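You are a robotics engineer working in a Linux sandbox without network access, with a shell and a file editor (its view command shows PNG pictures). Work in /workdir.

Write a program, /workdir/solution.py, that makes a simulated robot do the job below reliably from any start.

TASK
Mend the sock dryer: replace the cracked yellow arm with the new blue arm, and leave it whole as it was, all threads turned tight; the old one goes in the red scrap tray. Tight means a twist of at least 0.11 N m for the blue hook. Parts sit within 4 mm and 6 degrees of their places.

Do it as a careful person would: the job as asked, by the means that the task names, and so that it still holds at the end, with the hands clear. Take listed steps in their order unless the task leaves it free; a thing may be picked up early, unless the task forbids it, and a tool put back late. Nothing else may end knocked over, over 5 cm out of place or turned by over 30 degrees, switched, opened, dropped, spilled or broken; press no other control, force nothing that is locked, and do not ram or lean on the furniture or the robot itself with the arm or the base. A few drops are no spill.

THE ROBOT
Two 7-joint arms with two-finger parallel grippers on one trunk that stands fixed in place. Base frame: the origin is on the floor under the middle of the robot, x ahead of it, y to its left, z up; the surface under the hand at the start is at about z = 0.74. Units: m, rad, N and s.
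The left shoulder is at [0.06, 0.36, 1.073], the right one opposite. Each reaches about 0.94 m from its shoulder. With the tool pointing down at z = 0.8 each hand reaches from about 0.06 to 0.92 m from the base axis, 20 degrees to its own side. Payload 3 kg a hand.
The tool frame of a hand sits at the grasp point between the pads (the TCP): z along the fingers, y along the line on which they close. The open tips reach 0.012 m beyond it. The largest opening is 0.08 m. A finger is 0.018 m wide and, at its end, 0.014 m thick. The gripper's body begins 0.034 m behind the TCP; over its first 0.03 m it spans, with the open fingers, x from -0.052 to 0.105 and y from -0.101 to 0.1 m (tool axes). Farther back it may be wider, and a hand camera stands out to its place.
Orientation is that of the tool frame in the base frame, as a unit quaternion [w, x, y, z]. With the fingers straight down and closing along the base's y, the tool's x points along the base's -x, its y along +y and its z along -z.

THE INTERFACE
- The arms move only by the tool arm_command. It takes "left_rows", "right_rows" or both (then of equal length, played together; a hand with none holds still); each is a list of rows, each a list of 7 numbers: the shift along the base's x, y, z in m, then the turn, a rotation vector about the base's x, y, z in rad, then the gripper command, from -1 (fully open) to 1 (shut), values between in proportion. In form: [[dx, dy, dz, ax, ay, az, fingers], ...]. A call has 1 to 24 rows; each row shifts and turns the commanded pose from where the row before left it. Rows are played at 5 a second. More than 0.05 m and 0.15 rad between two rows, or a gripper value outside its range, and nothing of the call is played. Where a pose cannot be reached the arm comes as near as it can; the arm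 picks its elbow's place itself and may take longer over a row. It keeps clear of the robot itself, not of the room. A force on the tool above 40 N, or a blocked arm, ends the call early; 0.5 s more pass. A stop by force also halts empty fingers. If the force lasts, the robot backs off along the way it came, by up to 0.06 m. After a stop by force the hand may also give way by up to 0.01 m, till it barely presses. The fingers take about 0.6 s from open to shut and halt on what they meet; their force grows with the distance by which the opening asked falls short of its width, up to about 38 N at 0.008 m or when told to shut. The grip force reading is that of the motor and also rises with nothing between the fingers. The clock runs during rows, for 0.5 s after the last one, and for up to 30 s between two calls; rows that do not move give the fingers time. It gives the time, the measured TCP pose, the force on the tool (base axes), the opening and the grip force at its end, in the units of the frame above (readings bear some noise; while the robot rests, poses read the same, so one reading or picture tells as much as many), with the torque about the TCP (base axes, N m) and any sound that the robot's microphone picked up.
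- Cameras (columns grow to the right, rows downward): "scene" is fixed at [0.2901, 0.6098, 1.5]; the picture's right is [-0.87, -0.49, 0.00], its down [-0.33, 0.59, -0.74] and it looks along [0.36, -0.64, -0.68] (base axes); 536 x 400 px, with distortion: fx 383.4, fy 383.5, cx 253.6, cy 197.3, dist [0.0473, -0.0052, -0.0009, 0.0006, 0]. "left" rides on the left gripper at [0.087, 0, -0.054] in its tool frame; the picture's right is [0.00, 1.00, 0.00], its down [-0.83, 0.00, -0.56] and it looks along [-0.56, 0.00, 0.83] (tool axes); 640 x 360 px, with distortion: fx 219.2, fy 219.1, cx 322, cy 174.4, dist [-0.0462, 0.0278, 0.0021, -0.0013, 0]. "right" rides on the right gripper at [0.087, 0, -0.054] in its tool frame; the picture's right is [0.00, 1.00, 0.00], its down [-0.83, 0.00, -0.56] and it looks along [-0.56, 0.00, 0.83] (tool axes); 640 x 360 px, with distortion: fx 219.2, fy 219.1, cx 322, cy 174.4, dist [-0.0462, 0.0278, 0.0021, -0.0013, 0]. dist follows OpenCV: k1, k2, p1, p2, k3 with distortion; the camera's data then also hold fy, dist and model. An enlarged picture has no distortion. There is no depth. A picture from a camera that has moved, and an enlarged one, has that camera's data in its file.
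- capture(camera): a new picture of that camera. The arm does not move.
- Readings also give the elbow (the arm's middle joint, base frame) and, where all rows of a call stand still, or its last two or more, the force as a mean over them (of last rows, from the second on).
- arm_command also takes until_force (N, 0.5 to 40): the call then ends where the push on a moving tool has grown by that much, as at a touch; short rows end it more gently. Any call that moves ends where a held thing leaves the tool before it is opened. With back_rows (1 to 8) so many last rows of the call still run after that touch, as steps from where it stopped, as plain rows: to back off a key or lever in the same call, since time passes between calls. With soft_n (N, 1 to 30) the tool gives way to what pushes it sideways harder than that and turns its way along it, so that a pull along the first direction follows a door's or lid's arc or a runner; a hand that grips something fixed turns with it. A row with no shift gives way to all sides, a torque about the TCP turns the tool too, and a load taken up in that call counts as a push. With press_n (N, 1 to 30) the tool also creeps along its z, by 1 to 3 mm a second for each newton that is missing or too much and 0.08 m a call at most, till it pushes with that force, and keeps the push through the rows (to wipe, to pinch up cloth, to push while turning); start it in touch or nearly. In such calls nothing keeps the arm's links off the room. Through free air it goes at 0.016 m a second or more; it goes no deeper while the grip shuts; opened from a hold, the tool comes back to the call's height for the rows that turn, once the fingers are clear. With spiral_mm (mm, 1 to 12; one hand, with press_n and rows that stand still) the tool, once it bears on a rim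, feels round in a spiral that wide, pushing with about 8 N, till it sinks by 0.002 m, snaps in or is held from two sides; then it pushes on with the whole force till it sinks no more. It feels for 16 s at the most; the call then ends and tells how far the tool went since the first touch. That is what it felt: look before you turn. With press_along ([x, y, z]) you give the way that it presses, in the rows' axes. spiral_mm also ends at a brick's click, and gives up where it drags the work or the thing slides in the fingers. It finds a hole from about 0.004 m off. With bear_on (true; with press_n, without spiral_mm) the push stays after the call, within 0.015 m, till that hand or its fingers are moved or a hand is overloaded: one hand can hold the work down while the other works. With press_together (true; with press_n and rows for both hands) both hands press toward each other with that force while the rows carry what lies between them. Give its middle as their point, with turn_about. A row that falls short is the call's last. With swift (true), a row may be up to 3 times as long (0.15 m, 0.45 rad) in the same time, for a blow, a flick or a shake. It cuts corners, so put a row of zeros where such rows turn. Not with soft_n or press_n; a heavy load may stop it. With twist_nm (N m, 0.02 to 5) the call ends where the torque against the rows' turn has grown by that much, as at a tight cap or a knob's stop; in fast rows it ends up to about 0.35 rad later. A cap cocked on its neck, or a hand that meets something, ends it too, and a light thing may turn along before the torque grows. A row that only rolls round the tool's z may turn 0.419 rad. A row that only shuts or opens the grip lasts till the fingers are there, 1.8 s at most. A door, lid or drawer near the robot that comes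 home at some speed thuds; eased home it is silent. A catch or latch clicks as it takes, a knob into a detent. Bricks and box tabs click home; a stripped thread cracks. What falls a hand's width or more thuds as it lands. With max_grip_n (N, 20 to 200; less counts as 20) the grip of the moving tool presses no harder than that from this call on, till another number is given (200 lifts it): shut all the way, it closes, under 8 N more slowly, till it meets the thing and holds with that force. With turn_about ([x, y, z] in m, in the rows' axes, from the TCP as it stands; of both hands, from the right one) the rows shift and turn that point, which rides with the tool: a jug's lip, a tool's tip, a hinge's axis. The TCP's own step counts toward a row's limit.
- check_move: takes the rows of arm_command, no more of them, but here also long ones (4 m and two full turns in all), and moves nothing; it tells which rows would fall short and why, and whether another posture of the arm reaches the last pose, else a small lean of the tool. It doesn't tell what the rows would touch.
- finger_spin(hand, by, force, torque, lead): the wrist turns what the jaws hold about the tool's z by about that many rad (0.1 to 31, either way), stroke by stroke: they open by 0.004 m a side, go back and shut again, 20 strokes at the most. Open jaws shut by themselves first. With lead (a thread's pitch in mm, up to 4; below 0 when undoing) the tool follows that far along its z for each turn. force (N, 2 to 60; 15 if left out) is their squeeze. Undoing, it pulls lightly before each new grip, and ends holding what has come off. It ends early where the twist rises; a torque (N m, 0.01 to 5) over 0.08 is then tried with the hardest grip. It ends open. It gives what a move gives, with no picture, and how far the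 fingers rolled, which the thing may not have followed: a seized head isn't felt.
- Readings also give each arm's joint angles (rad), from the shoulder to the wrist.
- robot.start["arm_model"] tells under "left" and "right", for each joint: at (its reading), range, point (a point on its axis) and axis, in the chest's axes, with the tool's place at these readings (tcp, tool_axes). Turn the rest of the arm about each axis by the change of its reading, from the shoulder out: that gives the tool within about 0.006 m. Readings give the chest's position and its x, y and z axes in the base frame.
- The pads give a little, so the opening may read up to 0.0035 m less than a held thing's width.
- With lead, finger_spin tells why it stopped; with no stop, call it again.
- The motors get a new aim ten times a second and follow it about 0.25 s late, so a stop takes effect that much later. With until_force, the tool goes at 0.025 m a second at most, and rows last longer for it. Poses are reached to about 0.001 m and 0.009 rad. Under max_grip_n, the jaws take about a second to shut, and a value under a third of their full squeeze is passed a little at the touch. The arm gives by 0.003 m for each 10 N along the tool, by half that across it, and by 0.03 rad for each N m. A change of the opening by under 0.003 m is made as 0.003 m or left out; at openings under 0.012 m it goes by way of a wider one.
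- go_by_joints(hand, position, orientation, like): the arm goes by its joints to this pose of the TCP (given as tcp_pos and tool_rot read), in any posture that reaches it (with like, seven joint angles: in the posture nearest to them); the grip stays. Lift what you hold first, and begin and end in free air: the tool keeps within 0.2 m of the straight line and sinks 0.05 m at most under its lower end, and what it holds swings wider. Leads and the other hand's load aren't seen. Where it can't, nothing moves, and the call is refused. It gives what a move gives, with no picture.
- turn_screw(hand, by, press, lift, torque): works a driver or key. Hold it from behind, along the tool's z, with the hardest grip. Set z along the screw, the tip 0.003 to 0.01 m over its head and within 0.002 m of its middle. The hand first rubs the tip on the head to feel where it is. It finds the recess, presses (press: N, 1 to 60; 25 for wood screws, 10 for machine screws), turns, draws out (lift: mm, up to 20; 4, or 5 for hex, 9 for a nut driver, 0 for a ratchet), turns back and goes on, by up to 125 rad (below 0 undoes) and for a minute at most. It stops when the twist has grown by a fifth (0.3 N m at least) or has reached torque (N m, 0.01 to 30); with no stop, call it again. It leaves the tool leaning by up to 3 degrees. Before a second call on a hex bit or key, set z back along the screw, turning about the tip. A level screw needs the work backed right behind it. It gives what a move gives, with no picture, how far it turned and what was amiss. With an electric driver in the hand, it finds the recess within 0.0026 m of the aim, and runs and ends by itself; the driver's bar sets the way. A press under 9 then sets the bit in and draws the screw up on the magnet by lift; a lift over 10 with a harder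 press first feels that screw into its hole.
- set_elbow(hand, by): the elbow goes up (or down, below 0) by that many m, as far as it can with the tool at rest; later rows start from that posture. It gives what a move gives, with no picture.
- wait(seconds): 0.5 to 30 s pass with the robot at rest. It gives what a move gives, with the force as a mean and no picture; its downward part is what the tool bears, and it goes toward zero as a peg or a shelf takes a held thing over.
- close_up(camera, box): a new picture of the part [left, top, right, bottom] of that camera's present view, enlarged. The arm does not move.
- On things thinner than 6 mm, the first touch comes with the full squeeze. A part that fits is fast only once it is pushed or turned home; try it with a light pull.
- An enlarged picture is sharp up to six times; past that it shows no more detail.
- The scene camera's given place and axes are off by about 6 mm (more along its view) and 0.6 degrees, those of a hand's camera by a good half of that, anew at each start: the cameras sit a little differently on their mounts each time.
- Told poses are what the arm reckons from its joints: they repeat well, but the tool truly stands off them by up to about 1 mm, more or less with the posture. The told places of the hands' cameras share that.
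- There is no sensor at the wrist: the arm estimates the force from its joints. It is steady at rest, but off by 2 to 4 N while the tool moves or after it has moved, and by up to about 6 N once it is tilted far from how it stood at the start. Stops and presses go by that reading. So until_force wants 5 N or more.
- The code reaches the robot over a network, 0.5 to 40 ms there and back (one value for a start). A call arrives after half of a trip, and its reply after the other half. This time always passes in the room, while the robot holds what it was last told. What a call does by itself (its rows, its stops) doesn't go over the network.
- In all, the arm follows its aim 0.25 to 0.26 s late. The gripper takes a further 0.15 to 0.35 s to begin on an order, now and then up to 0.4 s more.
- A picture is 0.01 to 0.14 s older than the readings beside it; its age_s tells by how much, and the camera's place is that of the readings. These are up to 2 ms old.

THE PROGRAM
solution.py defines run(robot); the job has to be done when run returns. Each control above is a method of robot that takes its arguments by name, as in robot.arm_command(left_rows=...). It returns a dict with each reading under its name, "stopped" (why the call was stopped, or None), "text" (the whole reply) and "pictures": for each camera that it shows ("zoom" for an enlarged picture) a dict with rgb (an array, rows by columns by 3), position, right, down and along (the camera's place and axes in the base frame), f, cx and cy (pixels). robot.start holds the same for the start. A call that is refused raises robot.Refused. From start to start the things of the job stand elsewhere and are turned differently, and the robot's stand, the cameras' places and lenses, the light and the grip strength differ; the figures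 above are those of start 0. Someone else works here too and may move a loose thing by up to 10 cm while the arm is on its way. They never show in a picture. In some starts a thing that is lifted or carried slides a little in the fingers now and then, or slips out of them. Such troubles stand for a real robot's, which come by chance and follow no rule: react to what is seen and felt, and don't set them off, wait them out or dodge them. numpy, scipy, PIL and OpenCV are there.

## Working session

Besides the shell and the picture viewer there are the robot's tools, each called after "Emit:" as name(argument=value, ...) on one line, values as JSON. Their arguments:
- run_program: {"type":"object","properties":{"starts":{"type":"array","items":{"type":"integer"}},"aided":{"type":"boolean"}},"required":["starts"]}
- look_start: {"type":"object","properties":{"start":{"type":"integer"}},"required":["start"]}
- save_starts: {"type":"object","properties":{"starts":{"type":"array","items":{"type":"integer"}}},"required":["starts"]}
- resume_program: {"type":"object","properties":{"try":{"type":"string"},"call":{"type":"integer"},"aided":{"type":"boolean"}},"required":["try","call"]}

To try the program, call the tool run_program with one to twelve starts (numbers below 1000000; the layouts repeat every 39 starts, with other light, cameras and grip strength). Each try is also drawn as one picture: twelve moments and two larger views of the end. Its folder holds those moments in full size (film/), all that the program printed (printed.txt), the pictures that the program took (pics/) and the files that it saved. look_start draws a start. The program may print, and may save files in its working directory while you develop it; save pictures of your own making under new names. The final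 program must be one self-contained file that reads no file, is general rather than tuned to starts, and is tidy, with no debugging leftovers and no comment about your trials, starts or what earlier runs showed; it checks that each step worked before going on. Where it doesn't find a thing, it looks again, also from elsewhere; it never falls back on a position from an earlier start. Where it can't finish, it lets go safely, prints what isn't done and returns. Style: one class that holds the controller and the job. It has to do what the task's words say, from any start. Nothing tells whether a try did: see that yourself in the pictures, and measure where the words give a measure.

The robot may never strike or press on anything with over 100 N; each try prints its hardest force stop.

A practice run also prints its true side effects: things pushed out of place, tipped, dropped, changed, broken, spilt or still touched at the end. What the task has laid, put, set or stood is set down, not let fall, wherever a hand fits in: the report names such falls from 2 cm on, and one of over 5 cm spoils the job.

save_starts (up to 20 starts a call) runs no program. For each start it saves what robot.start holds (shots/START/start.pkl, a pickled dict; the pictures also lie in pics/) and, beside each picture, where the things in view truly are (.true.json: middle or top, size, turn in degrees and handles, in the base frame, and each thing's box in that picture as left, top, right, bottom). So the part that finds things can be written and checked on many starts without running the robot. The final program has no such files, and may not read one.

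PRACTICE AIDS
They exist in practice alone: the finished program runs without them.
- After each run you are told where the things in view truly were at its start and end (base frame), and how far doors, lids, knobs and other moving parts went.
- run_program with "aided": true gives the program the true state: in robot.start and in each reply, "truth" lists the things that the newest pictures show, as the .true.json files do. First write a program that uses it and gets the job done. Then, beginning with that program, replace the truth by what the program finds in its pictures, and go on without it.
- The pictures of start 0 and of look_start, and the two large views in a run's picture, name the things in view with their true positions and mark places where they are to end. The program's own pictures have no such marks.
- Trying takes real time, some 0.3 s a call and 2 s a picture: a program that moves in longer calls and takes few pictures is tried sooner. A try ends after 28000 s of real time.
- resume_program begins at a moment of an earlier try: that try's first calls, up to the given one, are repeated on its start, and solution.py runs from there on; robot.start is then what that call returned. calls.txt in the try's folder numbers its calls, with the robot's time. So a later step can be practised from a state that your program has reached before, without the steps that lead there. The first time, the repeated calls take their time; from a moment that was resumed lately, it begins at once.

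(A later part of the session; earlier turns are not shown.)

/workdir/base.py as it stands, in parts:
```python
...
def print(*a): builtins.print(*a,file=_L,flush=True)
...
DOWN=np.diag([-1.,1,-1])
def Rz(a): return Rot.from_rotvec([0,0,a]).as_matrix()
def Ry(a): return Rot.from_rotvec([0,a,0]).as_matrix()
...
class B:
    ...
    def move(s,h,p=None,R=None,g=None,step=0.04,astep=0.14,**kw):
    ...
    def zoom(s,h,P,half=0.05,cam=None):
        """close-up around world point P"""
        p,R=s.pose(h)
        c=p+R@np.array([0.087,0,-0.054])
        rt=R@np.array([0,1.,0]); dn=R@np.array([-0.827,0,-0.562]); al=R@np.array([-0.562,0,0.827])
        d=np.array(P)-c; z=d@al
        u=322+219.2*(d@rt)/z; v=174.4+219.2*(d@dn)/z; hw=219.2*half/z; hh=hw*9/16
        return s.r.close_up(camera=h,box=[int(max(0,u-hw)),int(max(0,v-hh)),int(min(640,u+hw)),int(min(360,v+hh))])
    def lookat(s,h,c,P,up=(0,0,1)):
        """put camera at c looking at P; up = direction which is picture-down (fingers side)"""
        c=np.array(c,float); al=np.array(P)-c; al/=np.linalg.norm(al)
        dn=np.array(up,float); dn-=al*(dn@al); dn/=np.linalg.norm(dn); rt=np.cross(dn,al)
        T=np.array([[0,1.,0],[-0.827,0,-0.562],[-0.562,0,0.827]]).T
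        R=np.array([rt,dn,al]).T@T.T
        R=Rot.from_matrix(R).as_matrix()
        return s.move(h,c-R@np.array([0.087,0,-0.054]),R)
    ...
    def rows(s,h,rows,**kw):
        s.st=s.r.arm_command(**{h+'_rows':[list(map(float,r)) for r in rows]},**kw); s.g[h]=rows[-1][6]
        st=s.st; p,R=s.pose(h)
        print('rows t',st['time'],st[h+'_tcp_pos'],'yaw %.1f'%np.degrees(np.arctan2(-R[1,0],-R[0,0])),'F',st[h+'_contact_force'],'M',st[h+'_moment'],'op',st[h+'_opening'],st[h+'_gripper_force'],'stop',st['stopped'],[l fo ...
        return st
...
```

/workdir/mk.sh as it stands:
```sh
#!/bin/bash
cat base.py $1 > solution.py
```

Emit:
resume_program(try="011_start0", call=184, aided=true)

```text
start 0: the program ran to its end; ended at 390 s after 96 calls; force stops 0; side effects: dryer hook is still touched; picture: runs/013_start0/film.png
truly, at the start (base frame, m): blue arm middle [0.68, -0.145, 0.785], turned -90.0 degrees; blue arm middle [0.762, -0.097, 0.785], turned -30.0 degrees; blue arm middle [0.762, -0.003, 0.785], turned 30.0 degrees; blue arm middle [0.68, 0.044, 0.785], turned 90.0 degrees; blue arm middle [0.673, -0.38, 0.797], turned 0.0 degrees; blue arm middle [0.598, -0.097, 0.785], turned -150.0 degrees; hub lid middle [0.68, -0.05, 0.83], turned -90.0 degrees; blue hook middle [0.68, -0.05, 0.882], turned -90.0 degrees; cracked yellow arm middle [0.598, -0.003, 0.785], turned 150.0 degrees; scrap tray top [0.68, 0.29, 0.744], turned -90.0 degrees; red scrap tray middle [0.68, 0.29, 0.755], turned -90.0 degrees
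truly, at the end (base frame, m): blue arm middle [0.68, -0.145, 0.784], turned -90.0 degrees; blue arm middle [0.762, -0.097, 0.785], turned -30.0 degrees; blue arm middle [0.762, -0.003, 0.784], turned 30.0 degrees; blue arm middle [0.68, 0.044, 0.784], turned 90.0 degrees; blue arm middle [0.598, -0.003, 0.785], turned 150.0 degrees; blue arm middle [0.598, -0.097, 0.784], turned -150.0 degrees; hub lid middle [0.679, -0.05, 0.83], turned -90.0 degrees; blue hook middle [0.68, -0.05, 0.882], turned -8.0 degrees; cracked yellow arm middle [0.68, 0.273, 0.775], turned 90.0 degrees; scrap tray top [0.68, 0.299, 0.744], turned -90.0 degrees; leaflet middle [1.025, -0.155, 0.873], turned -97.0 degrees; red scrap tray middle [0.68, 0.299, 0.755], turned -90.0 degrees
```

```bash
cd /workdir; grep -v '^move' runs/013_start0/log.txt | grep -v 'op 0.08\|^left\|^chest\|^right_' | cut -c1-170 | sed 's/stop None//; s/op 0.007 //; s/rows t [0-9.]* //' | awk 'NR<9 || NR>20'
```

```text
[0.6806, -0.0504, 0.922] yaw 150.3 F [1.2, -0.5, 0.3] M [0.11, 0.15, 0.18] 38.6 stop stopped in row 15 (right hand): the force on the tool changed b
   T blue hook [0.68, -0.05, 0.887] -30.0 0 [0.844, 0.929]
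[0.6806, -0.0504, 0.922] yaw 149.9 F [0.8, -1.0, 1.0] M [0.2, 0.08, 0.11] 37.8 stop stopped in row 6 (right hand): it sank and bears again, or is he
   T blue hook [0.68, -0.05, 0.887] -30.0 0 [0.844, 0.929]
[0.6798, -0.0497, 0.9212] yaw -30.3 F [-2.5, 0.0, 3.2] M [0.08, 0.2, 0.09] 38.2  []
   T blue hook [0.68, -0.05, 0.886] 150.0 0 [0.843, 0.929]
[0.6802, -0.0503, 0.9213] yaw 149.9 F [0.2, -1.8, -0.9] M [-0.08, 0.2, 0.09] 37.7  []
[0.6797, -0.0498, 0.9207] yaw -30.3 F [-2.2, -0.2, -0.2] M [-0.08, 0.24, 0.02] 38.2  []
   T blue hook [0.68, -0.05, 0.883] -30.0 0 [0.84, 0.925]
[0.6805, -0.0505, 0.9184] yaw 149.7 F [-1.3, -1.7, -0.5] M [0.09, 0.11, -0.06] 37.9  []
[0.6794, -0.0498, 0.9177] yaw -30.4 F [-4.7, -2.3, -0.3] M [0.25, 0.07, -0.09] 38.4  []
   T blue hook [0.68, -0.05, 0.882] 150.0 0 [0.84, 0.925]
[0.6806, -0.0504, 0.9183] yaw 149.7 F [1.4, -1.0, -0.7] M [0.14, 0.26, -0.06] 38.1  []
[0.6796, -0.05, 0.9177] yaw 14.7 F [-0.7, 1.4, -0.7] M [0.09, 0.18, 0.02] 38.0  []
[0.6796, -0.0499, 0.9177] yaw 10.9 F [-1.6, 0.9, -0.3] M [0.13, 0.11, -0.09] 38.5  []
[0.6796, -0.0499, 0.9177] yaw 6.9 F [-1.7, 1.3, -0.6] M [0.13, 0.05, -0.03] 37.7  []
[0.6795, -0.0499, 0.9177] yaw 2.6 F [0.9, 0.6, -1.4] M [0.32, 0.34, 0.02] 37.9  []
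[0.6795, -0.0498, 0.9176] yaw -1.3 F [-2.8, 2.2, -0.9] M [-0.05, -0.03, -0.03] 37.7  []
[0.6795, -0.0498, 0.9176] yaw -5.2 F [-1.4, 0.6, -0.7] M [0.24, 0.21, -0.01] 37.7  []
[0.6795, -0.0498, 0.9176] yaw -8.9 F [-1.5, 1.9, 0.6] M [0.13, 0.11, -0.03] 37.8  []
[0.6795, -0.0497, 0.9176] yaw -13.2 F [-0.4, 2.2, -0.6] M [0.21, 0.16, -0.06] 37.8  []
[0.6795, -0.0497, 0.9176] yaw -17.2 F [-2.4, 3.0, -0.7] M [0.15, -0.08, -0.09] 38.3  []
[0.6795, -0.0496, 0.9176] yaw -21.1 F [-1.5, 0.1, 0.0] M [0.25, -0.05, -0.01] 37.6  []
[0.6796, -0.0496, 0.9175] yaw -25.3 F [-0.7, 1.6, -0.3] M [0.24, 0.14, 0.01] 38.3  []
[0.6796, -0.0496, 0.9175] yaw -29.2 F [-0.2, 1.7, -0.5] M [0.17, 0.18, -0.06] 38.2  []
[0.6796, -0.0495, 0.9175] yaw -32.9 F [-1.1, 3.5, 0.3] M [0.09, 0.09, 0.08] 38.1  []
[0.6796, -0.0495, 0.9175] yaw -36.8 F [-0.9, 1.7, 1.5] M [0.19, 0.03, 0.18] 38.0  []
[0.6796, -0.0495, 0.9175] yaw -40.9 F [-0.8, 1.1, -0.3] M [0.29, 0.13, -0.04] op 0.0073 37.6  []
[0.6796, -0.0495, 0.9175] yaw -44.7 F [0.4, 3.7, 0.7] M [-0.02, 0.29, 0.18] op 0.0073 38.3  []
[0.6796, -0.0493, 0.9174] yaw -48.4 F [-0.5, 2.0, -0.6] M [0.05, 0.31, 0.62] op 0.0073 38.0  []
   T blue hook [0.68, -0.05, 0.882] -47.0 0 [0.839, 0.924]
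[0.6796, -0.0494, 0.9174] yaw -46.7 F [-1.6, 1.0, -1.2] M [0.43, 0.1, -0.12] op 0.0073 38.2  []
[0.6797, -0.0495, 0.9174] yaw -43.9 F [-1.5, 2.2, -1.7] M [0.26, 0.07, -0.29] op 0.0073 38.6  []
[0.6797, -0.0495, 0.9174] yaw -40.6 F [0.3, 1.0, -1.5] M [0.2, -0.02, -0.28] op 0.0073 38.4  []
[0.6797, -0.0495, 0.9174] yaw -37.7 F [-2.0, 4.4, -2.5] M [-0.19, -0.17, -0.06] op 0.0073 37.6  []
[0.6797, -0.0495, 0.9174] yaw -34.7 F [-1.7, 3.3, 0.2] M [0.02, -0.05, -0.08] op 0.0073 38.0  []
[0.6796, -0.0495, 0.9174] yaw -31.6 F [0.1, 1.9, -0.1] M [0.15, 0.08, -0.04] op 0.0073 37.6  []
[0.6796, -0.0496, 0.9174] yaw -28.4 F [0.8, 2.9, 0.1] M [0.0, 0.19, -0.01] op 0.0073 38.5  []
[0.6796, -0.0496, 0.9174] yaw -25.7 F [-1.0, 5.1, -0.4] M [-0.03, 0.06, -0.16] op 0.0073 37.7  []
[0.6796, -0.0496, 0.9175] yaw -22.3 F [-0.2, 4.7, -0.4] M [-0.04, 0.22, -0.08] op 0.0073 38.2  []
[0.6796, -0.0496, 0.9175] yaw -19.2 F [0.1, 2.8, -1.4] M [0.12, 0.17, -0.07] op 0.0073 38.4  []
[0.6796, -0.0497, 0.9175] yaw -16.4 F [-0.4, 2.7, -0.6] M [0.17, 0.13, 0.01] op 0.0073 37.7  []
[0.6796, -0.0497, 0.9175] yaw -13.4 F [-2.2, 2.9, -2.9] M [0.21, 0.09, -0.14] op 0.0073 37.6  []
[0.6796, -0.0497, 0.9175] yaw -10.3 F [-2.3, 3.6, 0.3] M [0.0, 0.01, -0.05] op 0.0073 38.2  []
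[0.6796, -0.0497, 0.9175] yaw -7.5 F [-2.6, 1.1, 0.8] M [0.18, 0.02, -0.05] op 0.0073 37.7  []
   T blue hook [0.68, -0.05, 0.882] -8.0 0 [0.839, 0.924]
```

```bash
cd /workdir; cat >> base.py <<'E'
    def snap(s,h,tag,P=None,half=0.05,box=None):
        if box is not None: r=s.r.close_up(camera=h,box=box); pic=r['pictures']['zoom']
        elif P is not None: r=s.zoom(h,P,half); pic=r['pictures']['zoom']
        else: r=s.r.capture(camera=h); pic=r['pictures'][h]
        if not hasattr(s,'db'): s.db=[]
        s.db.append(dict(tag=tag,hand=h,pic=pic,pos=s.st[h+'_tcp_pos'],rot=s.st[h+'_tool_rot'],op=s.st[h+'_opening'],truth=r.get('truth')))
    def save(s):
        import pickle; pickle.dump(s.db,open('db.pkl','wb'))
E
cat > e10.py <<'E'
def run(robot):
    b=B(robot)
    T={t['name']:t for t in robot.start['truth']}
    H=np.array(T['hub lid']['centre']); H[2]=0
    b.move('left',[0.35,0.5,1.1],DOWN)
    for h,sg in (('right',-1),('left',1)):
        b.move(h,H+[-0.15,sg*0.15,1.0],Rz(np.pi if h=='right' else -np.pi)@DOWN if False else DOWN,g=-1)
        b.move(h,H+[-0.22,sg*0.16,0.9],Ry(0.0)@DOWN)
        for g in (-1,0,0.8):
            b.rows(h,[[0,0,0,0,0,0,g]]*5)
            b.snap(h,'fw')
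            b.snap(h,'fz',box=[162,180,482,360])
            if g>-1: b.snap(h,'fzz',box=[222,208,422,320])
        b.move(h,H+[-0.22,sg*0.16,1.0],g=-1)
        for yaw,z,dx in ((0,1.03,-0.02),(0,0.96,-0.02),(-sg*90,0.96,0),(-sg*180,0.96,0)):
            if abs(yaw)==180: b.move(h,H+[dx,0,z],Rz(np.radians(yaw*0.75))@DOWN)
            b.move(h,H+[dx,0,z],Rz(np.radians(yaw))@DOWN)
            b.snap(h,'dw')
            b.snap(h,'dz',H+[0,0,0.86],0.09)
        b.move(h,H+[-0.1,0,1.0],Rz(-sg*np.pi/2)@DOWN)
        b.move(h,H+[-0.1,0,1.0],DOWN)
        if h=='right':
            b.lookat(h,H+[-0.2,0,0.93],H+[0,0,0.86])
            b.snap(h,'sw'); b.snap(h,'sz',H+[0,0,0.872],0.11)
            b.move(h,H+[-0.1,0,1.0],DOWN)
        b.move(h,[0.35,sg*0.5,1.1],DOWN)
    b.save()
E
./mk.sh e10.py
```

```text
(no output)
```

Emit:
run_program(starts=[0,3,8,20], aided=true)

```text
start 0: the program ran to its end; ended at 66 s after 65 calls; force stops 0; side effects: none; picture: runs/014_start0/film.png
truly, at the start (base frame, m): blue arm middle [0.68, -0.145, 0.785], turned -90.0 degrees; blue arm middle [0.762, -0.097, 0.785], turned -30.0 degrees; blue arm middle [0.762, -0.003, 0.785], turned 30.0 degrees; blue arm middle [0.68, 0.044, 0.785], turned 90.0 degrees; blue arm middle [0.673, -0.38, 0.797], turned 0.0 degrees; blue arm middle [0.598, -0.097, 0.785], turned -150.0 degrees; hub lid middle [0.68, -0.05, 0.83], turned -90.0 degrees; blue hook middle [0.68, -0.05, 0.882], turned -90.0 degrees; cracked yellow arm middle [0.598, -0.003, 0.785], turned 150.0 degrees; scrap tray top [0.68, 0.29, 0.744], turned -90.0 degrees; red scrap tray middle [0.68, 0.29, 0.755], turned -90.0 degrees
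truly, at the end (base frame, m): blue arm middle [0.68, -0.145, 0.785], turned -90.0 degrees; blue arm middle [0.762, -0.097, 0.785], turned -30.0 degrees; blue arm middle [0.762, -0.003, 0.785], turned 30.0 degrees; blue arm middle [0.68, 0.044, 0.785], turned 90.0 degrees; blue arm middle [0.673, -0.38, 0.797], turned 0.0 degrees; blue arm middle [0.598, -0.097, 0.785], turned -150.0 degrees; hub lid middle [0.68, -0.05, 0.83], turned -90.0 degrees; blue hook middle [0.68, -0.05, 0.882], turned -90.0 degrees; cracked yellow arm middle [0.598, -0.003, 0.785], turned 150.0 degrees; scrap tray top [0.68, 0.29, 0.744], turned -90.0 degrees

start 3: the program ran to its end; ended at 67 s after 65 calls; force stops 0; side effects: none; picture: runs/014_start3/film.png
truly, at the start (base frame, m): blue arm middle [0.68, -0.145, 0.785], turned -90.0 degrees; blue arm middle [0.762, -0.097, 0.785], turned -30.0 degrees; blue arm middle [0.762, -0.003, 0.785], turned 30.0 degrees; blue arm middle [0.68, 0.044, 0.785], turned 90.0 degrees; blue arm middle [0.673, -0.38, 0.797], turned 0.0 degrees; blue arm middle [0.598, -0.097, 0.785], turned -150.0 degrees; hub lid middle [0.68, -0.05, 0.83], turned -90.0 degrees; blue hook middle [0.68, -0.05, 0.882], turned -90.0 degrees; cracked yellow arm middle [0.598, -0.003, 0.785], turned 150.0 degrees; scrap tray top [0.68, 0.29, 0.744], turned -90.0 degrees
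truly, at the end (base frame, m): blue arm middle [0.68, -0.145, 0.785], turned -90.0 degrees; blue arm middle [0.762, -0.097, 0.785], turned -30.0 degrees; blue arm middle [0.762, -0.003, 0.785], turned 30.0 degrees; blue arm middle [0.68, 0.044, 0.785], turned 90.0 degrees; blue arm middle [0.673, -0.38, 0.797], turned 0.0 degrees; blue arm middle [0.598, -0.097, 0.785], turned -150.0 degrees; hub lid middle [0.68, -0.05, 0.83], turned -90.0 degrees; blue hook middle [0.68, -0.05, 0.882], turned -90.0 degrees; cracked yellow arm middle [0.598, -0.003, 0.785], turned 150.0 degrees; scrap tray top [0.68, 0.29, 0.744], turned -90.0 degrees

start 8: the program ran to its end; ended at 68 s after 65 calls; force stops 0; side effects: none; picture: runs/014_start8/film.png
truly, at the start (base frame, m): blue arm middle [0.68, -0.145, 0.785], turned -90.0 degrees; blue arm middle [0.762, -0.097, 0.785], turned -30.0 degrees; blue arm middle [0.762, -0.003, 0.785], turned 30.0 degrees; blue arm middle [0.68, 0.044, 0.785], turned 90.0 degrees; blue arm middle [0.673, -0.38, 0.797], turned 0.0 degrees; blue arm middle [0.598, -0.097, 0.785], turned -150.0 degrees; hub lid middle [0.68, -0.05, 0.83], turned -90.0 degrees; blue hook middle [0.68, -0.05, 0.882], turned -90.0 degrees; cracked yellow arm middle [0.598, -0.003, 0.785], turned 150.0 degrees; scrap tray top [0.68, 0.29, 0.744], turned -90.0 degrees; red scrap tray middle [0.68, 0.29, 0.755], turned -90.0 degrees
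truly, at the end (base frame, m): blue arm middle [0.68, -0.145, 0.785], turned -90.0 degrees; blue arm middle [0.762, -0.097, 0.785], turned -30.0 degrees; blue arm middle [0.762, -0.003, 0.785], turned 30.0 degrees; blue arm middle [0.68, 0.044, 0.785], turned 90.0 degrees; blue arm middle [0.673, -0.38, 0.797], turned 0.0 degrees; blue arm middle [0.598, -0.097, 0.785], turned -150.0 degrees; hub lid middle [0.68, -0.05, 0.83], turned -90.0 degrees; blue hook middle [0.68, -0.05, 0.882], turned -90.0 degrees; cracked yellow arm middle [0.598, -0.003, 0.785], turned 150.0 degrees; scrap tray top [0.68, 0.29, 0.744], turned -90.0 degrees

start 20: the program ran to its end; ended at 65 s after 65 calls; force stops 0; side effects: none; picture: runs/014_start20/film.png
truly, at the start (base frame, m): blue arm middle [0.68, -0.145, 0.785], turned -90.0 degrees; blue arm middle [0.762, -0.097, 0.785], turned -30.0 degrees; blue arm middle [0.762, -0.003, 0.785], turned 30.0 degrees; blue arm middle [0.68, 0.045, 0.785], turned 90.0 degrees; blue arm middle [0.673, -0.38, 0.797], turned 0.0 degrees; blue arm middle [0.598, -0.097, 0.785], turned -150.0 degrees; hub lid middle [0.68, -0.05, 0.83], turned -90.0 degrees; blue hook middle [0.68, -0.05, 0.882], turned -90.0 degrees; cracked yellow arm middle [0.598, -0.003, 0.785], turned 150.0 degrees; scrap tray top [0.68, 0.29, 0.744], turned -90.0 degrees; red scrap tray middle [0.68, 0.29, 0.755], turned -90.0 degrees
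truly, at the end (base frame, m): blue arm middle [0.68, -0.145, 0.785], turned -90.0 degrees; blue arm middle [0.762, -0.097, 0.785], turned -30.0 degrees; blue arm middle [0.762, -0.003, 0.785], turned 30.0 degrees; blue arm middle [0.68, 0.045, 0.785], turned 90.0 degrees; blue arm middle [0.673, -0.38, 0.797], turned 0.0 degrees; blue arm middle [0.598, -0.097, 0.785], turned -150.0 degrees; hub lid middle [0.68, -0.05, 0.83], turned -90.0 degrees; blue hook middle [0.68, -0.05, 0.882], turned -90.0 degrees; cracked yellow arm middle [0.598, -0.003, 0.785], turned 150.0 degrees; scrap tray top [0.68, 0.29, 0.744], turned -90.0 degrees
```

```bash
cd /workdir; python3 - <<'E'
import pickle,cv2,numpy as np
rows=[]
for s,h in ((0,'right'),(3,'left'),(8,'right'),(20,'right')):
    db=pickle.load(open(f'runs/014_start{s}/db.pkl','rb'))
    ims=[d['pic']['rgb'] for d in db if d['hand']==h and d['tag'] in('fzz',)]+[d['pic']['rgb'] for d in db if d['tag']=='sz']
    rows.append(np.hstack([cv2.resize(i,(640,360)) for i in ims]))
cv2.imwrite('m.png',np.vstack(rows[:3])[...,::-1])
E
```

```text
(no output)
```

View /workdir/m.png

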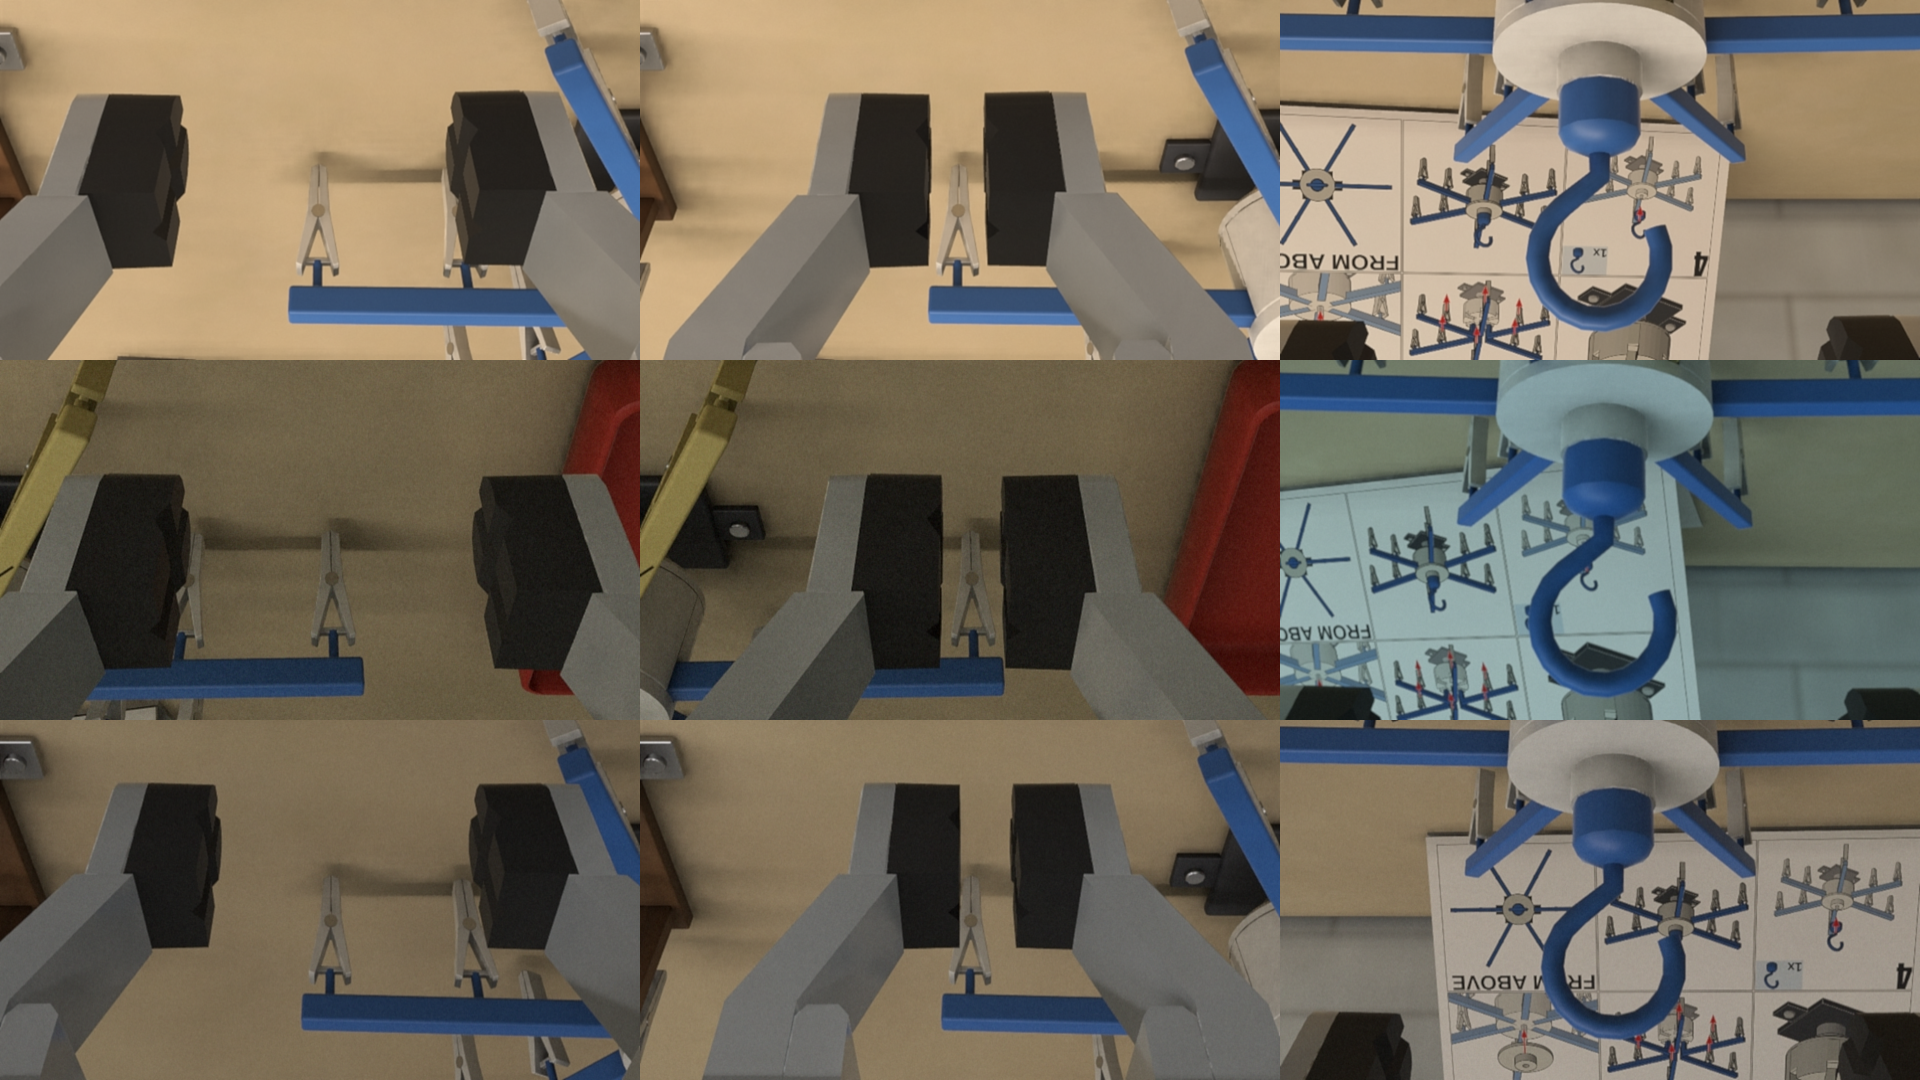

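```bash
cd /workdir; python3 - <<'E'
import pickle,numpy as np
from scipy.spatial.transform import Rotation as Rot
def q2R(q): return Rot.from_quat([q[1],q[2],q[3],q[0]]).as_matrix()
np.set_printoptions(precision=4,suppress=True,linewidth=200)
for s in (0,3,8,20):
    db=pickle.load(open(f'runs/014_start{s}/db.pkl','rb'))
    for h in ('right','left'):
        A=[]
        for d in db:
            if d['hand']!=h or d['tag'] not in('fw','dw','sw'): continue
            c=d['pic'];R=q2R(d['rot']);p=np.array(d['pos'])
            A.append(np.r_[R.T@(c['position']-p),R.T@c['along'],R.T@c['right']])
        A=np.array(A); print(s,h,A.mean(0),A.std(0)[:6])
d=db[1]; print({k:v for k,v in d['pic'].items() if k!='rgb'}, d['pic']['rgb'].shape)
d=db[4]; print({k:v for k,v in d['pic'].items() if k!='rgb'}, d['pic']['rgb'].shape)
# colours in start pictures
import json,cv2
def proj(c,P):
    d=np.array(P)-c['position']; x=np.array([d@c['right'],d@c['down'],d@c['along']])
    return cv2.projectPoints(x[None],np.zeros(3),np.zeros(3),np.array([[c['f'],0,c['cx']],[0,c['fy'],c['cy']],[0,0,1]]),c['dist'])[0].ravel()
out={}
for s in range(40):
    st=pickle.load(open(f'shots/{s}/start.pkl','rb'))
    for h in ('right','left'):
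        c=st['pictures'][h]; T={t['name']:t for t in json.load(open(f'shots/{s}/pics/000_{h}.true.json'))['things']}
        if 'hub lid' not in T: continue
        H=np.array(T['hub lid']['centre'])
        def col(P,r=2):
            u,v=np.round(proj(c,P)).astype(int)
            if not(r<=u<640-r and r<=v<360-r): return np.full(3,np.nan)
            return np.median(c['rgb'][v-r:v+r+1,u-r:u+r+1].reshape(-1,3),0)
        t=col(H+[-0.05,-0.22*(1 if h=='right' else -0.9),-0.09],4)
        out.setdefault('table',[]).append(np.r_[np.log(t[[0,2]]/t[1]),t[1]])
        k=col(H+[0,0.34,-0.086]); out.setdefault('tray',[]).append(np.r_[np.log(k[[0,2]]/k[1])-np.log(t[[0,2]]/t[1]),k[1]/t[1]])
for k,v in out.items(): print(k,np.nanpercentile(np.array(v),[0,10,50,90,100],axis=0).T)
E
```

```text
0 right [ 0.0864 -0.0003 -0.0522 -0.5623  0.0005  0.827   0.0012  1.      0.0002] [0.0001 0.0002 0.0001 0.0003 0.0005 0.0002]
0 left [ 0.0858 -0.0004 -0.0535 -0.5623  0.0002  0.8269  0.0003  1.     -0.    ] [0.0001 0.0002 0.0001 0.0009 0.0005 0.0006]
3 right [ 0.0864 -0.0003 -0.0525 -0.5621  0.0011  0.8271  0.0009  1.     -0.0007] [0.0001 0.0001 0.0001 0.001  0.0005 0.0007]
3 left [ 0.0858 -0.0004 -0.0535 -0.5621  0.0016  0.8271  0.0015  1.     -0.001 ] [0.0001 0.0001 0.0002 0.0006 0.0009 0.0004]
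8 right [ 0.087  -0.0004 -0.052  -0.5626  0.0004  0.8267  0.0005  1.     -0.0001] [0.0001 0.0002 0.0002 0.0008 0.0006 0.0006]
8 left [ 0.0858 -0.0003 -0.0533 -0.5628  0.0004  0.8266  0.0005  1.     -0.0001] [0.0001 0.0002 0.0003 0.001  0.0004 0.0007]
20 right [ 0.0863 -0.0003 -0.0524 -0.5619 -0.0002  0.8271 -0.0007  1.     -0.0002] [0.0002 0.0001 0.0003 0.0006 0.0006 0.0004]
20 left [ 0.0857 -0.0003 -0.0536 -0.5618 -0.0006  0.8273 -0.0015  1.     -0.0003] [0.0002 0.     0.0002 0.0002 0.0008 0.0001]
{'position': array([ 0.3735, -0.2115,  0.953 ]), 'right': array([0.003 , 1.    , 0.0049]), 'down': array([ 0.8261, -0.0053,  0.5635]), 'along': array([ 0.5635,  0.0024, -0.8262]), 'f': 429.8, 'cx': 318.9, 'cy': -10.7, 'age_s': 0.019} (358, 640, 3)
{'position': array([ 0.3737, -0.2113,  0.9519]), 'right': array([0.0033, 1.    , 0.0045]), 'down': array([ 0.826 , -0.0053,  0.5635]), 'along': array([ 0.5635,  0.0019, -0.826 ]), 'f': 687.7, 'cx': 318.9, 'cy': -105.5, 'age_s': 0.03} (358, 640, 3)
table [[ -0.0902   0.0675   0.1257   0.1699   0.2898]
 [ -0.4055  -0.3326  -0.2781  -0.2249  -0.1708]
 [ 84.      95.9    115.     142.     164.    ]]
tray [[ 0.937   0.9655  1.0327  1.0806  1.2145]
 [-0.1003 -0.0414  0.0095  0.0543  0.0715]
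 [ 0.2404  0.2532  0.2958  0.3258  0.3521]]
```

```bash
mkdir -p /workdir/src; cd /workdir; cat > vis0.py <<'E'
"""scratch version of the fitter, used to measure part dimensions"""
import numpy as np, cv2, pickle
from scipy.spatial.transform import Rotation as Rot
def q2R(q): return Rot.from_quat([q[1],q[2],q[3],q[0]]).as_matrix()
def frame(p=(0,0,0),r=(0,0,0)):
    T=np.eye(4); T[:3,3]=p; r=np.asarray(r,float); T[:3,:3]=r if r.ndim==2 else cv2.Rodrigues(r)[0]; return T
inv=np.linalg.inv
def apply(T,P): return np.asarray(P)@T[:3,:3].T+T[:3,3]
def box(x,y,z,r=0.):
    pts=[]
    for sx,X in zip((1,-1),x):
        for sy,Y in zip((1,-1),y):
            for sz,Z in zip((1,-1),z):
                if r==0: pts.append((X,Y,Z)); continue
                for d in ((0,1,1),(1,0,1),(1,1,0),(.3,.3,1),(.3,1,.3),(1,.3,.3)):
                    pts.append((X+sx*r*d[0],Y+sy*r*d[1],Z+sz*r*d[2]))
    return np.array(pts)
def lathe(prof,n=24,ph=0):
    a=np.arange(n)*2*np.pi/n+ph
    return np.vstack([np.c_[r*np.cos(a),r*np.sin(a),np.full(n,z)] for r,z in prof])
def wire(path,r):
    path=np.array(path); t=np.gradient(path,axis=0); t/=np.linalg.norm(t,axis=1)[:,None]
    a=np.arange(12)*np.pi/6
    rings=[np.c_[p[0]-r*np.cos(a)*d[1],r*np.sin(a),p[1]+r*np.cos(a)*d[0]] for p,d in zip(path,t)]
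    return [np.vstack(rings[i:i+2]) for i in range(len(rings)-1)]
def mkview(d,link,gain):
    c=d['pic']; img=c['rgb']; f=c['f']
    if 'dist' in c:
        K=np.array([[f,0,c['cx']],[0,c['fy'],c['cy']],[0,0,1]]); K2=K.copy(); K2[1,1]=f
        img=cv2.undistort(img,K,np.array(c['dist']),None,K2)
    img=cv2.GaussianBlur(img.astype(np.float32),(0,0),0.7)*gain.astype(np.float32)
    return dict(img=img,f=f,c=np.array([c['cx'],c['cy']]),tool=camT(c)@inv(link),op=d['op'],tag=d['tag'],hand=d['hand'],masks={})
def camT(c):
    return frame(c['position'],Rot.from_matrix(np.array([c['right'],c['down'],c['along']]).T).as_matrix())
def link_of(db,h):
    Ts=[inv(frame(d['pos'],q2R(d['rot'])))@camT(d['pic']) for d in db if d['hand']==h]
    return frame(np.mean([T[:3,3] for T in Ts],0),Rot.from_matrix([T[:3,:3] for T in Ts]).mean().as_matrix())
def gain_of(db,h):
    im=[d for d in db if d['hand']==h and d['tag']=='dw'][0]['pic']['rgb'][:200,100:540].reshape(-1,3)
    t=np.median(im,0); return np.array([136,120,91])/t
def member(v,col):
    if col not in v['masks']:
        L=np.log(cv2.GaussianBlur(v['img'],(0,0),0.8)+6); r=L[...,0]-L[...,1]; b=L[...,2]-L[...,1]
        ramp=lambda x,a,c: np.clip((x-a)/(c-a),0,1)
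        m={'blue':lambda:ramp(b-r,0.2,0.55),'yellow':lambda:ramp(-b,0.38,0.52)*ramp(-r,-0.35,-0.25),
           'red':lambda:ramp(r,0.55,0.8),'grey':lambda:ramp(b-r,-0.32,-0.18)*ramp(r-b,-0.4,-0.2),
           'black':lambda:ramp(-L[...,1]+np.log(np.percentile(v['img'][::4,::4,1],75)),0.6,1.1)*ramp(-abs(b-r),-0.6,-0.4)}[col]()
        v['masks'][col]=m.astype(np.float32)
    return v['masks'][col]
def pix(v,P): return P[:,:2]/np.maximum(P[:,2:],0.01)*v['f']+v['c']
def outline(v,T,parts,block=(),step=5):
    Hh,W=v['img'].shape[:2]
    cover=np.zeros((Hh,W),np.uint8); hid=np.zeros((Hh,W),np.uint8)
    for B in block:
        cv2.fillConvexPoly(hid,cv2.convexHull(np.clip(pix(v,B),-9e3,9e3).round().astype(np.int32)),1)
    ids=[];N=[]
    for k,V in enumerate(parts):
        C=apply(T,V)
        if C[:,2].min()<0.012: continue
        U=pix(v,C); i=cv2.convexHull(U.astype(np.float32),returnPoints=False).ravel(); j=np.roll(i,-1)
        cv2.fillConvexPoly(cover,(U[i]*8).round().astype(np.int32),1,shift=3)
        E=U[j]-U[i]; L=np.linalg.norm(E,axis=1); s=np.r_[0,np.cumsum(L)]
        t=np.arange(step/2,s[-1],step); e=np.searchsorted(s,t)-1; a=(t-s[e])/L[e]
        za,zb=C[i[e],2],C[j[e],2]; a=a*za/(a*za+(1-a)*zb)
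        ids.append(np.c_[np.full(len(e),k),i[e],j[e],a]); N.append(np.c_[E[e,1],-E[e,0]]/L[e,None])
    if not ids: return np.zeros((0,4)),np.zeros((0,2))
    ids=np.vstack(ids);N=np.vstack(N); U=pix(v,apply(T,points(parts,ids)))
    ok=(U[:,0]>6)&(U[:,0]<W-7)&(U[:,1]>6)&(U[:,1]<Hh-7)&((U[:,1]-v['c'][1])/v['f']<0.76)
    ids,N,U=ids[ok],N[ok],U[ok]
    o=(U+3*N).round().astype(int); q=(U-2*N).round().astype(int)
    ok=(cover[o[:,1],o[:,0]]==0)&(hid[o[:,1],o[:,0]]==0)&(hid[q[:,1],q[:,0]]==0)
    return ids[ok],N[ok]
def points(parts,ids):
    off=np.r_[0,np.cumsum([len(p) for p in parts])][ids[:,0].astype(int)]; V=np.vstack(parts)
    return V[off+ids[:,1].astype(int)]*(1-ids[:,3:])+V[off+ids[:,2].astype(int)]*ids[:,3:]
def edges(v,U,N,reach,col):
    K=int(np.ceil(reach.max()))+6; t=np.arange(-K,K+1,dtype=np.float32)
    X=(U[:,:1]+N[:,:1]*t).astype(np.float32); Y=(U[:,1:]+N[:,1:]*t).astype(np.float32)
    m=cv2.remap(member(v,col),X,Y,cv2.INTER_LINEAR,borderMode=cv2.BORDER_REPLICATE)
    rgb=cv2.remap(v['img'],X,Y,cv2.INTER_LINEAR,borderMode=cv2.BORDER_REPLICATE)
    S=cv2.filter2D(m,-1,np.array([[1,1,1,0,0,0,-1,-1,-1]],np.float32)/3,borderType=cv2.BORDER_REPLICATE)
    g=np.linalg.norm(np.gradient(rgb,axis=1),axis=2)
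    sc=np.where(np.abs(t)<=reach[:,None],np.maximum(S,0)*np.sqrt(g)*(1-0.5*(t/reach[:,None])**2),0)
    k=np.clip(sc.argmax(1),3,2*K-3); r=np.arange(len(U)); good=(S[r,k]>0.35)&(sc[r,k]>0)
    k=k+g[r[:,None],k[:,None]+np.arange(-1,2)].argmax(1)-1
    a,b,c=g[r,k-1],g[r,k],g[r,k+1]
    return t[k]+np.clip(0.5*(a-c)/np.minimum(a-2*b+c,-1e-3),-1,1),good
def fit(scene,x0,sig,reaches=(0.008,0.005,0.003,0.002,0.0012,0.0012),draw=None):
    """scene(x) -> list of (view, T obj->cam, parts, colour, blockers in cam frame)"""
    x0=np.array(x0,float); x=x0.copy(); sig=np.array(sig,float)
    for reach in reaches:
        obs=[];tot=0
        for v,T,parts,col,block in scene(x):
            ids,N=outline(v,T,parts,block); tot+=len(ids)
            if len(ids)==0: obs.append(None); continue
            C=apply(T,points(parts,ids)); U=pix(v,C); pm=v['f']/C[:,2]
            d,good=edges(v,U,N,np.maximum(reach*pm,2.5),col)
            obs.append((ids[good],N[good],(U+N*d[:,None])[good],np.hypot(0.35,0.0001*pm[good]),pm[good]))
        def res(x):
            return np.concatenate([((pix(v,apply(T,points(parts,o[0])))-o[2])*o[1]).sum(1) for (v,T,parts,_,_),o in zip(scene(x),obs) if o is not None])
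        s=np.concatenate([o[3] for o in obs if o is not None]); pm=np.concatenate([o[4] for o in obs if o is not None])
        r=res(x); J=np.stack([(res(x+np.eye(len(x))[i]*sig[i]*1e-3)-r)/1e-3 for i in range(len(x))],1); dx=np.zeros(len(x))
        for it in range(8):
            e=r+J@dx; c=np.maximum(reach*pm*0.5*0.7**it,1.5*s); w=1/(1+(e/c)**2)**2/s**2/5
            dx=-np.linalg.solve(J.T@(J*w[:,None])+np.eye(len(x)),J.T@(w*r)+(x-x0)/sig)
        x=x+dx*sig
    e=res(x)
    if draw:
        ims={}
        for (v,T,parts,col,block),o in zip(scene(x),obs):
            im=ims.setdefault(id(v),cv2.resize(np.clip(v['img'],0,255).astype(np.uint8),None,fx=1.5,fy=1.5))
            if o is None: continue
            U=pix(v,apply(T,points(parts,o[0]))); d=((o[2]-U)*o[1]).sum(1)
            for u,n,k in zip(U,o[1],d):
                a=(u+0.5)*1.5-0.5; cv2.line(im,tuple((a*8).astype(int)),tuple(((a+n*k*6)*8).astype(int)),(255,0,0),1,cv2.LINE_AA,3); cv2.circle(im,tuple((a*8).astype(int)),8,(0,255,0),-1,shift=3)
        draw.extend(ims.values())
    return x,np.mean(np.abs(e)<3*s)*len(e)/max(tot,1),np.median(np.abs(e))
def sheet(ims,cols,name,W=960):
    ims=[cv2.resize(i,(W,W*9//16),interpolation=cv2.INTER_AREA) for i in ims if i is not None]
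    while len(ims)%cols: ims.append(ims[0]*0)
    cv2.imwrite(name,np.vstack([np.hstack(ims[i:i+cols]) for i in range(0,len(ims),cols)])[...,::-1])
E
cat > m1.py <<'E'
from vis0 import *
np.set_printoptions(precision=2,suppress=True,linewidth=200)
def fingers(op):
    out=[]
    for s in (1,-1):
        out.append(box((-.011,.011),sorted((s*(op/2-.001),s*(op/2+.016))),(-.014,.014)))
        out.append(np.vstack([box((-.012,.012),sorted((s*(op/2+.007),s*(op/2+.018))),(-.012,-.008)),box((-.014,.014),sorted((s*(op/2+.014),s*(op/2+.04))),(-.06,-.034))]))
    return out
def hook(p):
    rn,hn,rd,hd,zc,R,rw,zs=p
    ang=np.radians(np.linspace(-128+0,-128-215,13))
    path=[(0,hd-0.002),(0,zs)]+[(R*np.cos(a)*-1*-1,zc+R*np.sin(a)) for a in ang]
    return [lathe([(rn,0),(rn,hn),(rn*0.85,hn+(hd-hn)*0.55),(rd,hd)],12)]+wire(path,rw)
res=[]
for s in (0,3,8,20):
    db=pickle.load(open(f'runs/014_start{s}/db.pkl','rb'))
    for h in ('right','left'):
        link=link_of(db,h); g=gain_of(db,h)
        V=[mkview(d,link,g) for d in db if d['hand']==h and d['tag'] in('dw','dz','sw','sz')]
        def scene(x):
            M=link@frame(x[:3],x[3:6]); D=frame(np.array([0.68,-0.05,0.821])+[x[6],x[7],0],(0,0,x[8]))
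            r0,sag,bw,bh,br=x[9:14]
            bar=box((0.016,r0),(-bw/2,bw/2),(-bh,0),br)
            out=[]
            for v in V:
                C=inv(v['tool']@M); F=[apply(inv(M),f) for f in fingers(v['op'])]
                HK=D@frame((0,0,0.018),(0,0,np.pi/2)); hk=hook(x[14:22])
                hub=apply(C@D,lathe([(0.04,-0.04),(0.04,0.006)]))
                bl=F+[hub]+[apply(C@HK,p) for p in hk]
                arms={k:apply(frame(r=(0,0,np.radians(30+60*k)))@frame((0.03,0,0),(0,sag,0))@frame((-0.03,0,0)),bar) for k in range(6)}
                out.append((v,C@D,[arms[k] for k in range(6) if k!=2],'blue',bl))
                out.append((v,C@HK,hk,'blue',F+[apply(C@D,a) for a in arms.values()] if v['tag']!='x' else F))
            return out
        x0=np.r_[np.zeros(9),0.173,0.02,0.01,0.012,0.001, 0.015,0.016,0.006,0.022,0.059,0.022,0.004,0.031]
        sig=np.r_[[0.004]*3,[0.006]*3,0.002,0.002,0.01, 0.001,0.01,0.0005,0.001,0.0005,[0.001]*8]
        dr=[None]
        x,q,e=fit(scene,x0,sig,reaches=(0.012,0.008,0.005,0.003,0.002,0.0012,0.0012),draw=dr)
        print(s,h,x*1000,round(q,2),round(e,2)); res.append((s,h,link@frame(x[:3],x[3:6])))
        if s==0 and h=='right': sheet([dr[i] for i in (3,6,9,10)],2,'m.png')
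pickle.dump(res,open('mounts.pkl','wb'))
E
time python3 m1.py
```

```text
0 right [  1.22   0.72  -0.52  -4.02  -0.85   8.41  -0.16  -0.13  -2.54 171.9   21.8    9.49  10.44   0.3   14.61  17.08   6.43  23.42  59.43  20.74   3.84  32.1 ] 0.89 0.28
0 left [ -0.06  -2.56  -0.57  -1.15   5.94  -5.94  -0.46  -0.12   8.04 172.23  25.8    9.64  11.56   1.14  14.85  15.47   6.    23.18  58.51  20.83   3.89  31.31] 0.84 0.25
3 right [ -0.59   0.57   2.27   3.84  -1.27  -6.87   0.83  -0.31   3.89 172.27  27.9    9.97  12.03   1.9   14.94  14.98   5.46  22.57  58.09  20.77   3.83  30.87] 0.91 0.27
3 left [ -1.25   0.51   7.02  -1.37  -1.88  -1.12  -0.17   0.92   2.49 173.41  26.3    9.76  11.53   1.09  14.88  16.38   6.    22.07  59.2   21.1    3.9   31.97] 0.86 0.24
8 right [ -2.67   5.19  -5.8    1.45  -8.79   3.12   0.04  -0.21  -0.72 173.26  24.53   9.89  11.47   1.34  14.85  16.18   6.15  22.84  59.22  20.81   3.85  31.69] 0.91 0.25
8 left [ -1.08  -1.19   3.99  -1.34   6.86  -6.99  -0.05   0.13  14.03 173.62  26.7    9.8   11.29   1.08  14.83  16.5    6.    22.1   59.56  21.02   3.88  31.82] 0.87 0.25
20 right [ -3.61   2.72  -7.78  -4.6   -8.65   5.79   0.34  -1.62  -9.8  173.11  20.67   9.73  10.73   0.67  14.6   17.75   6.09  23.23  60.21  20.8    3.88  32.63] 0.88 0.32
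20 left [ -0.63   1.67  -4.34   0.87   3.87   5.06   0.09   0.11  -2.26 174.1   26.6    9.78  11.86   1.19  14.99  16.42   6.    22.19  59.96  21.08   3.92  32.09] 0.87 0.3
real	0m12.123s
user	0m17.869s
sys	0m0.212s
```

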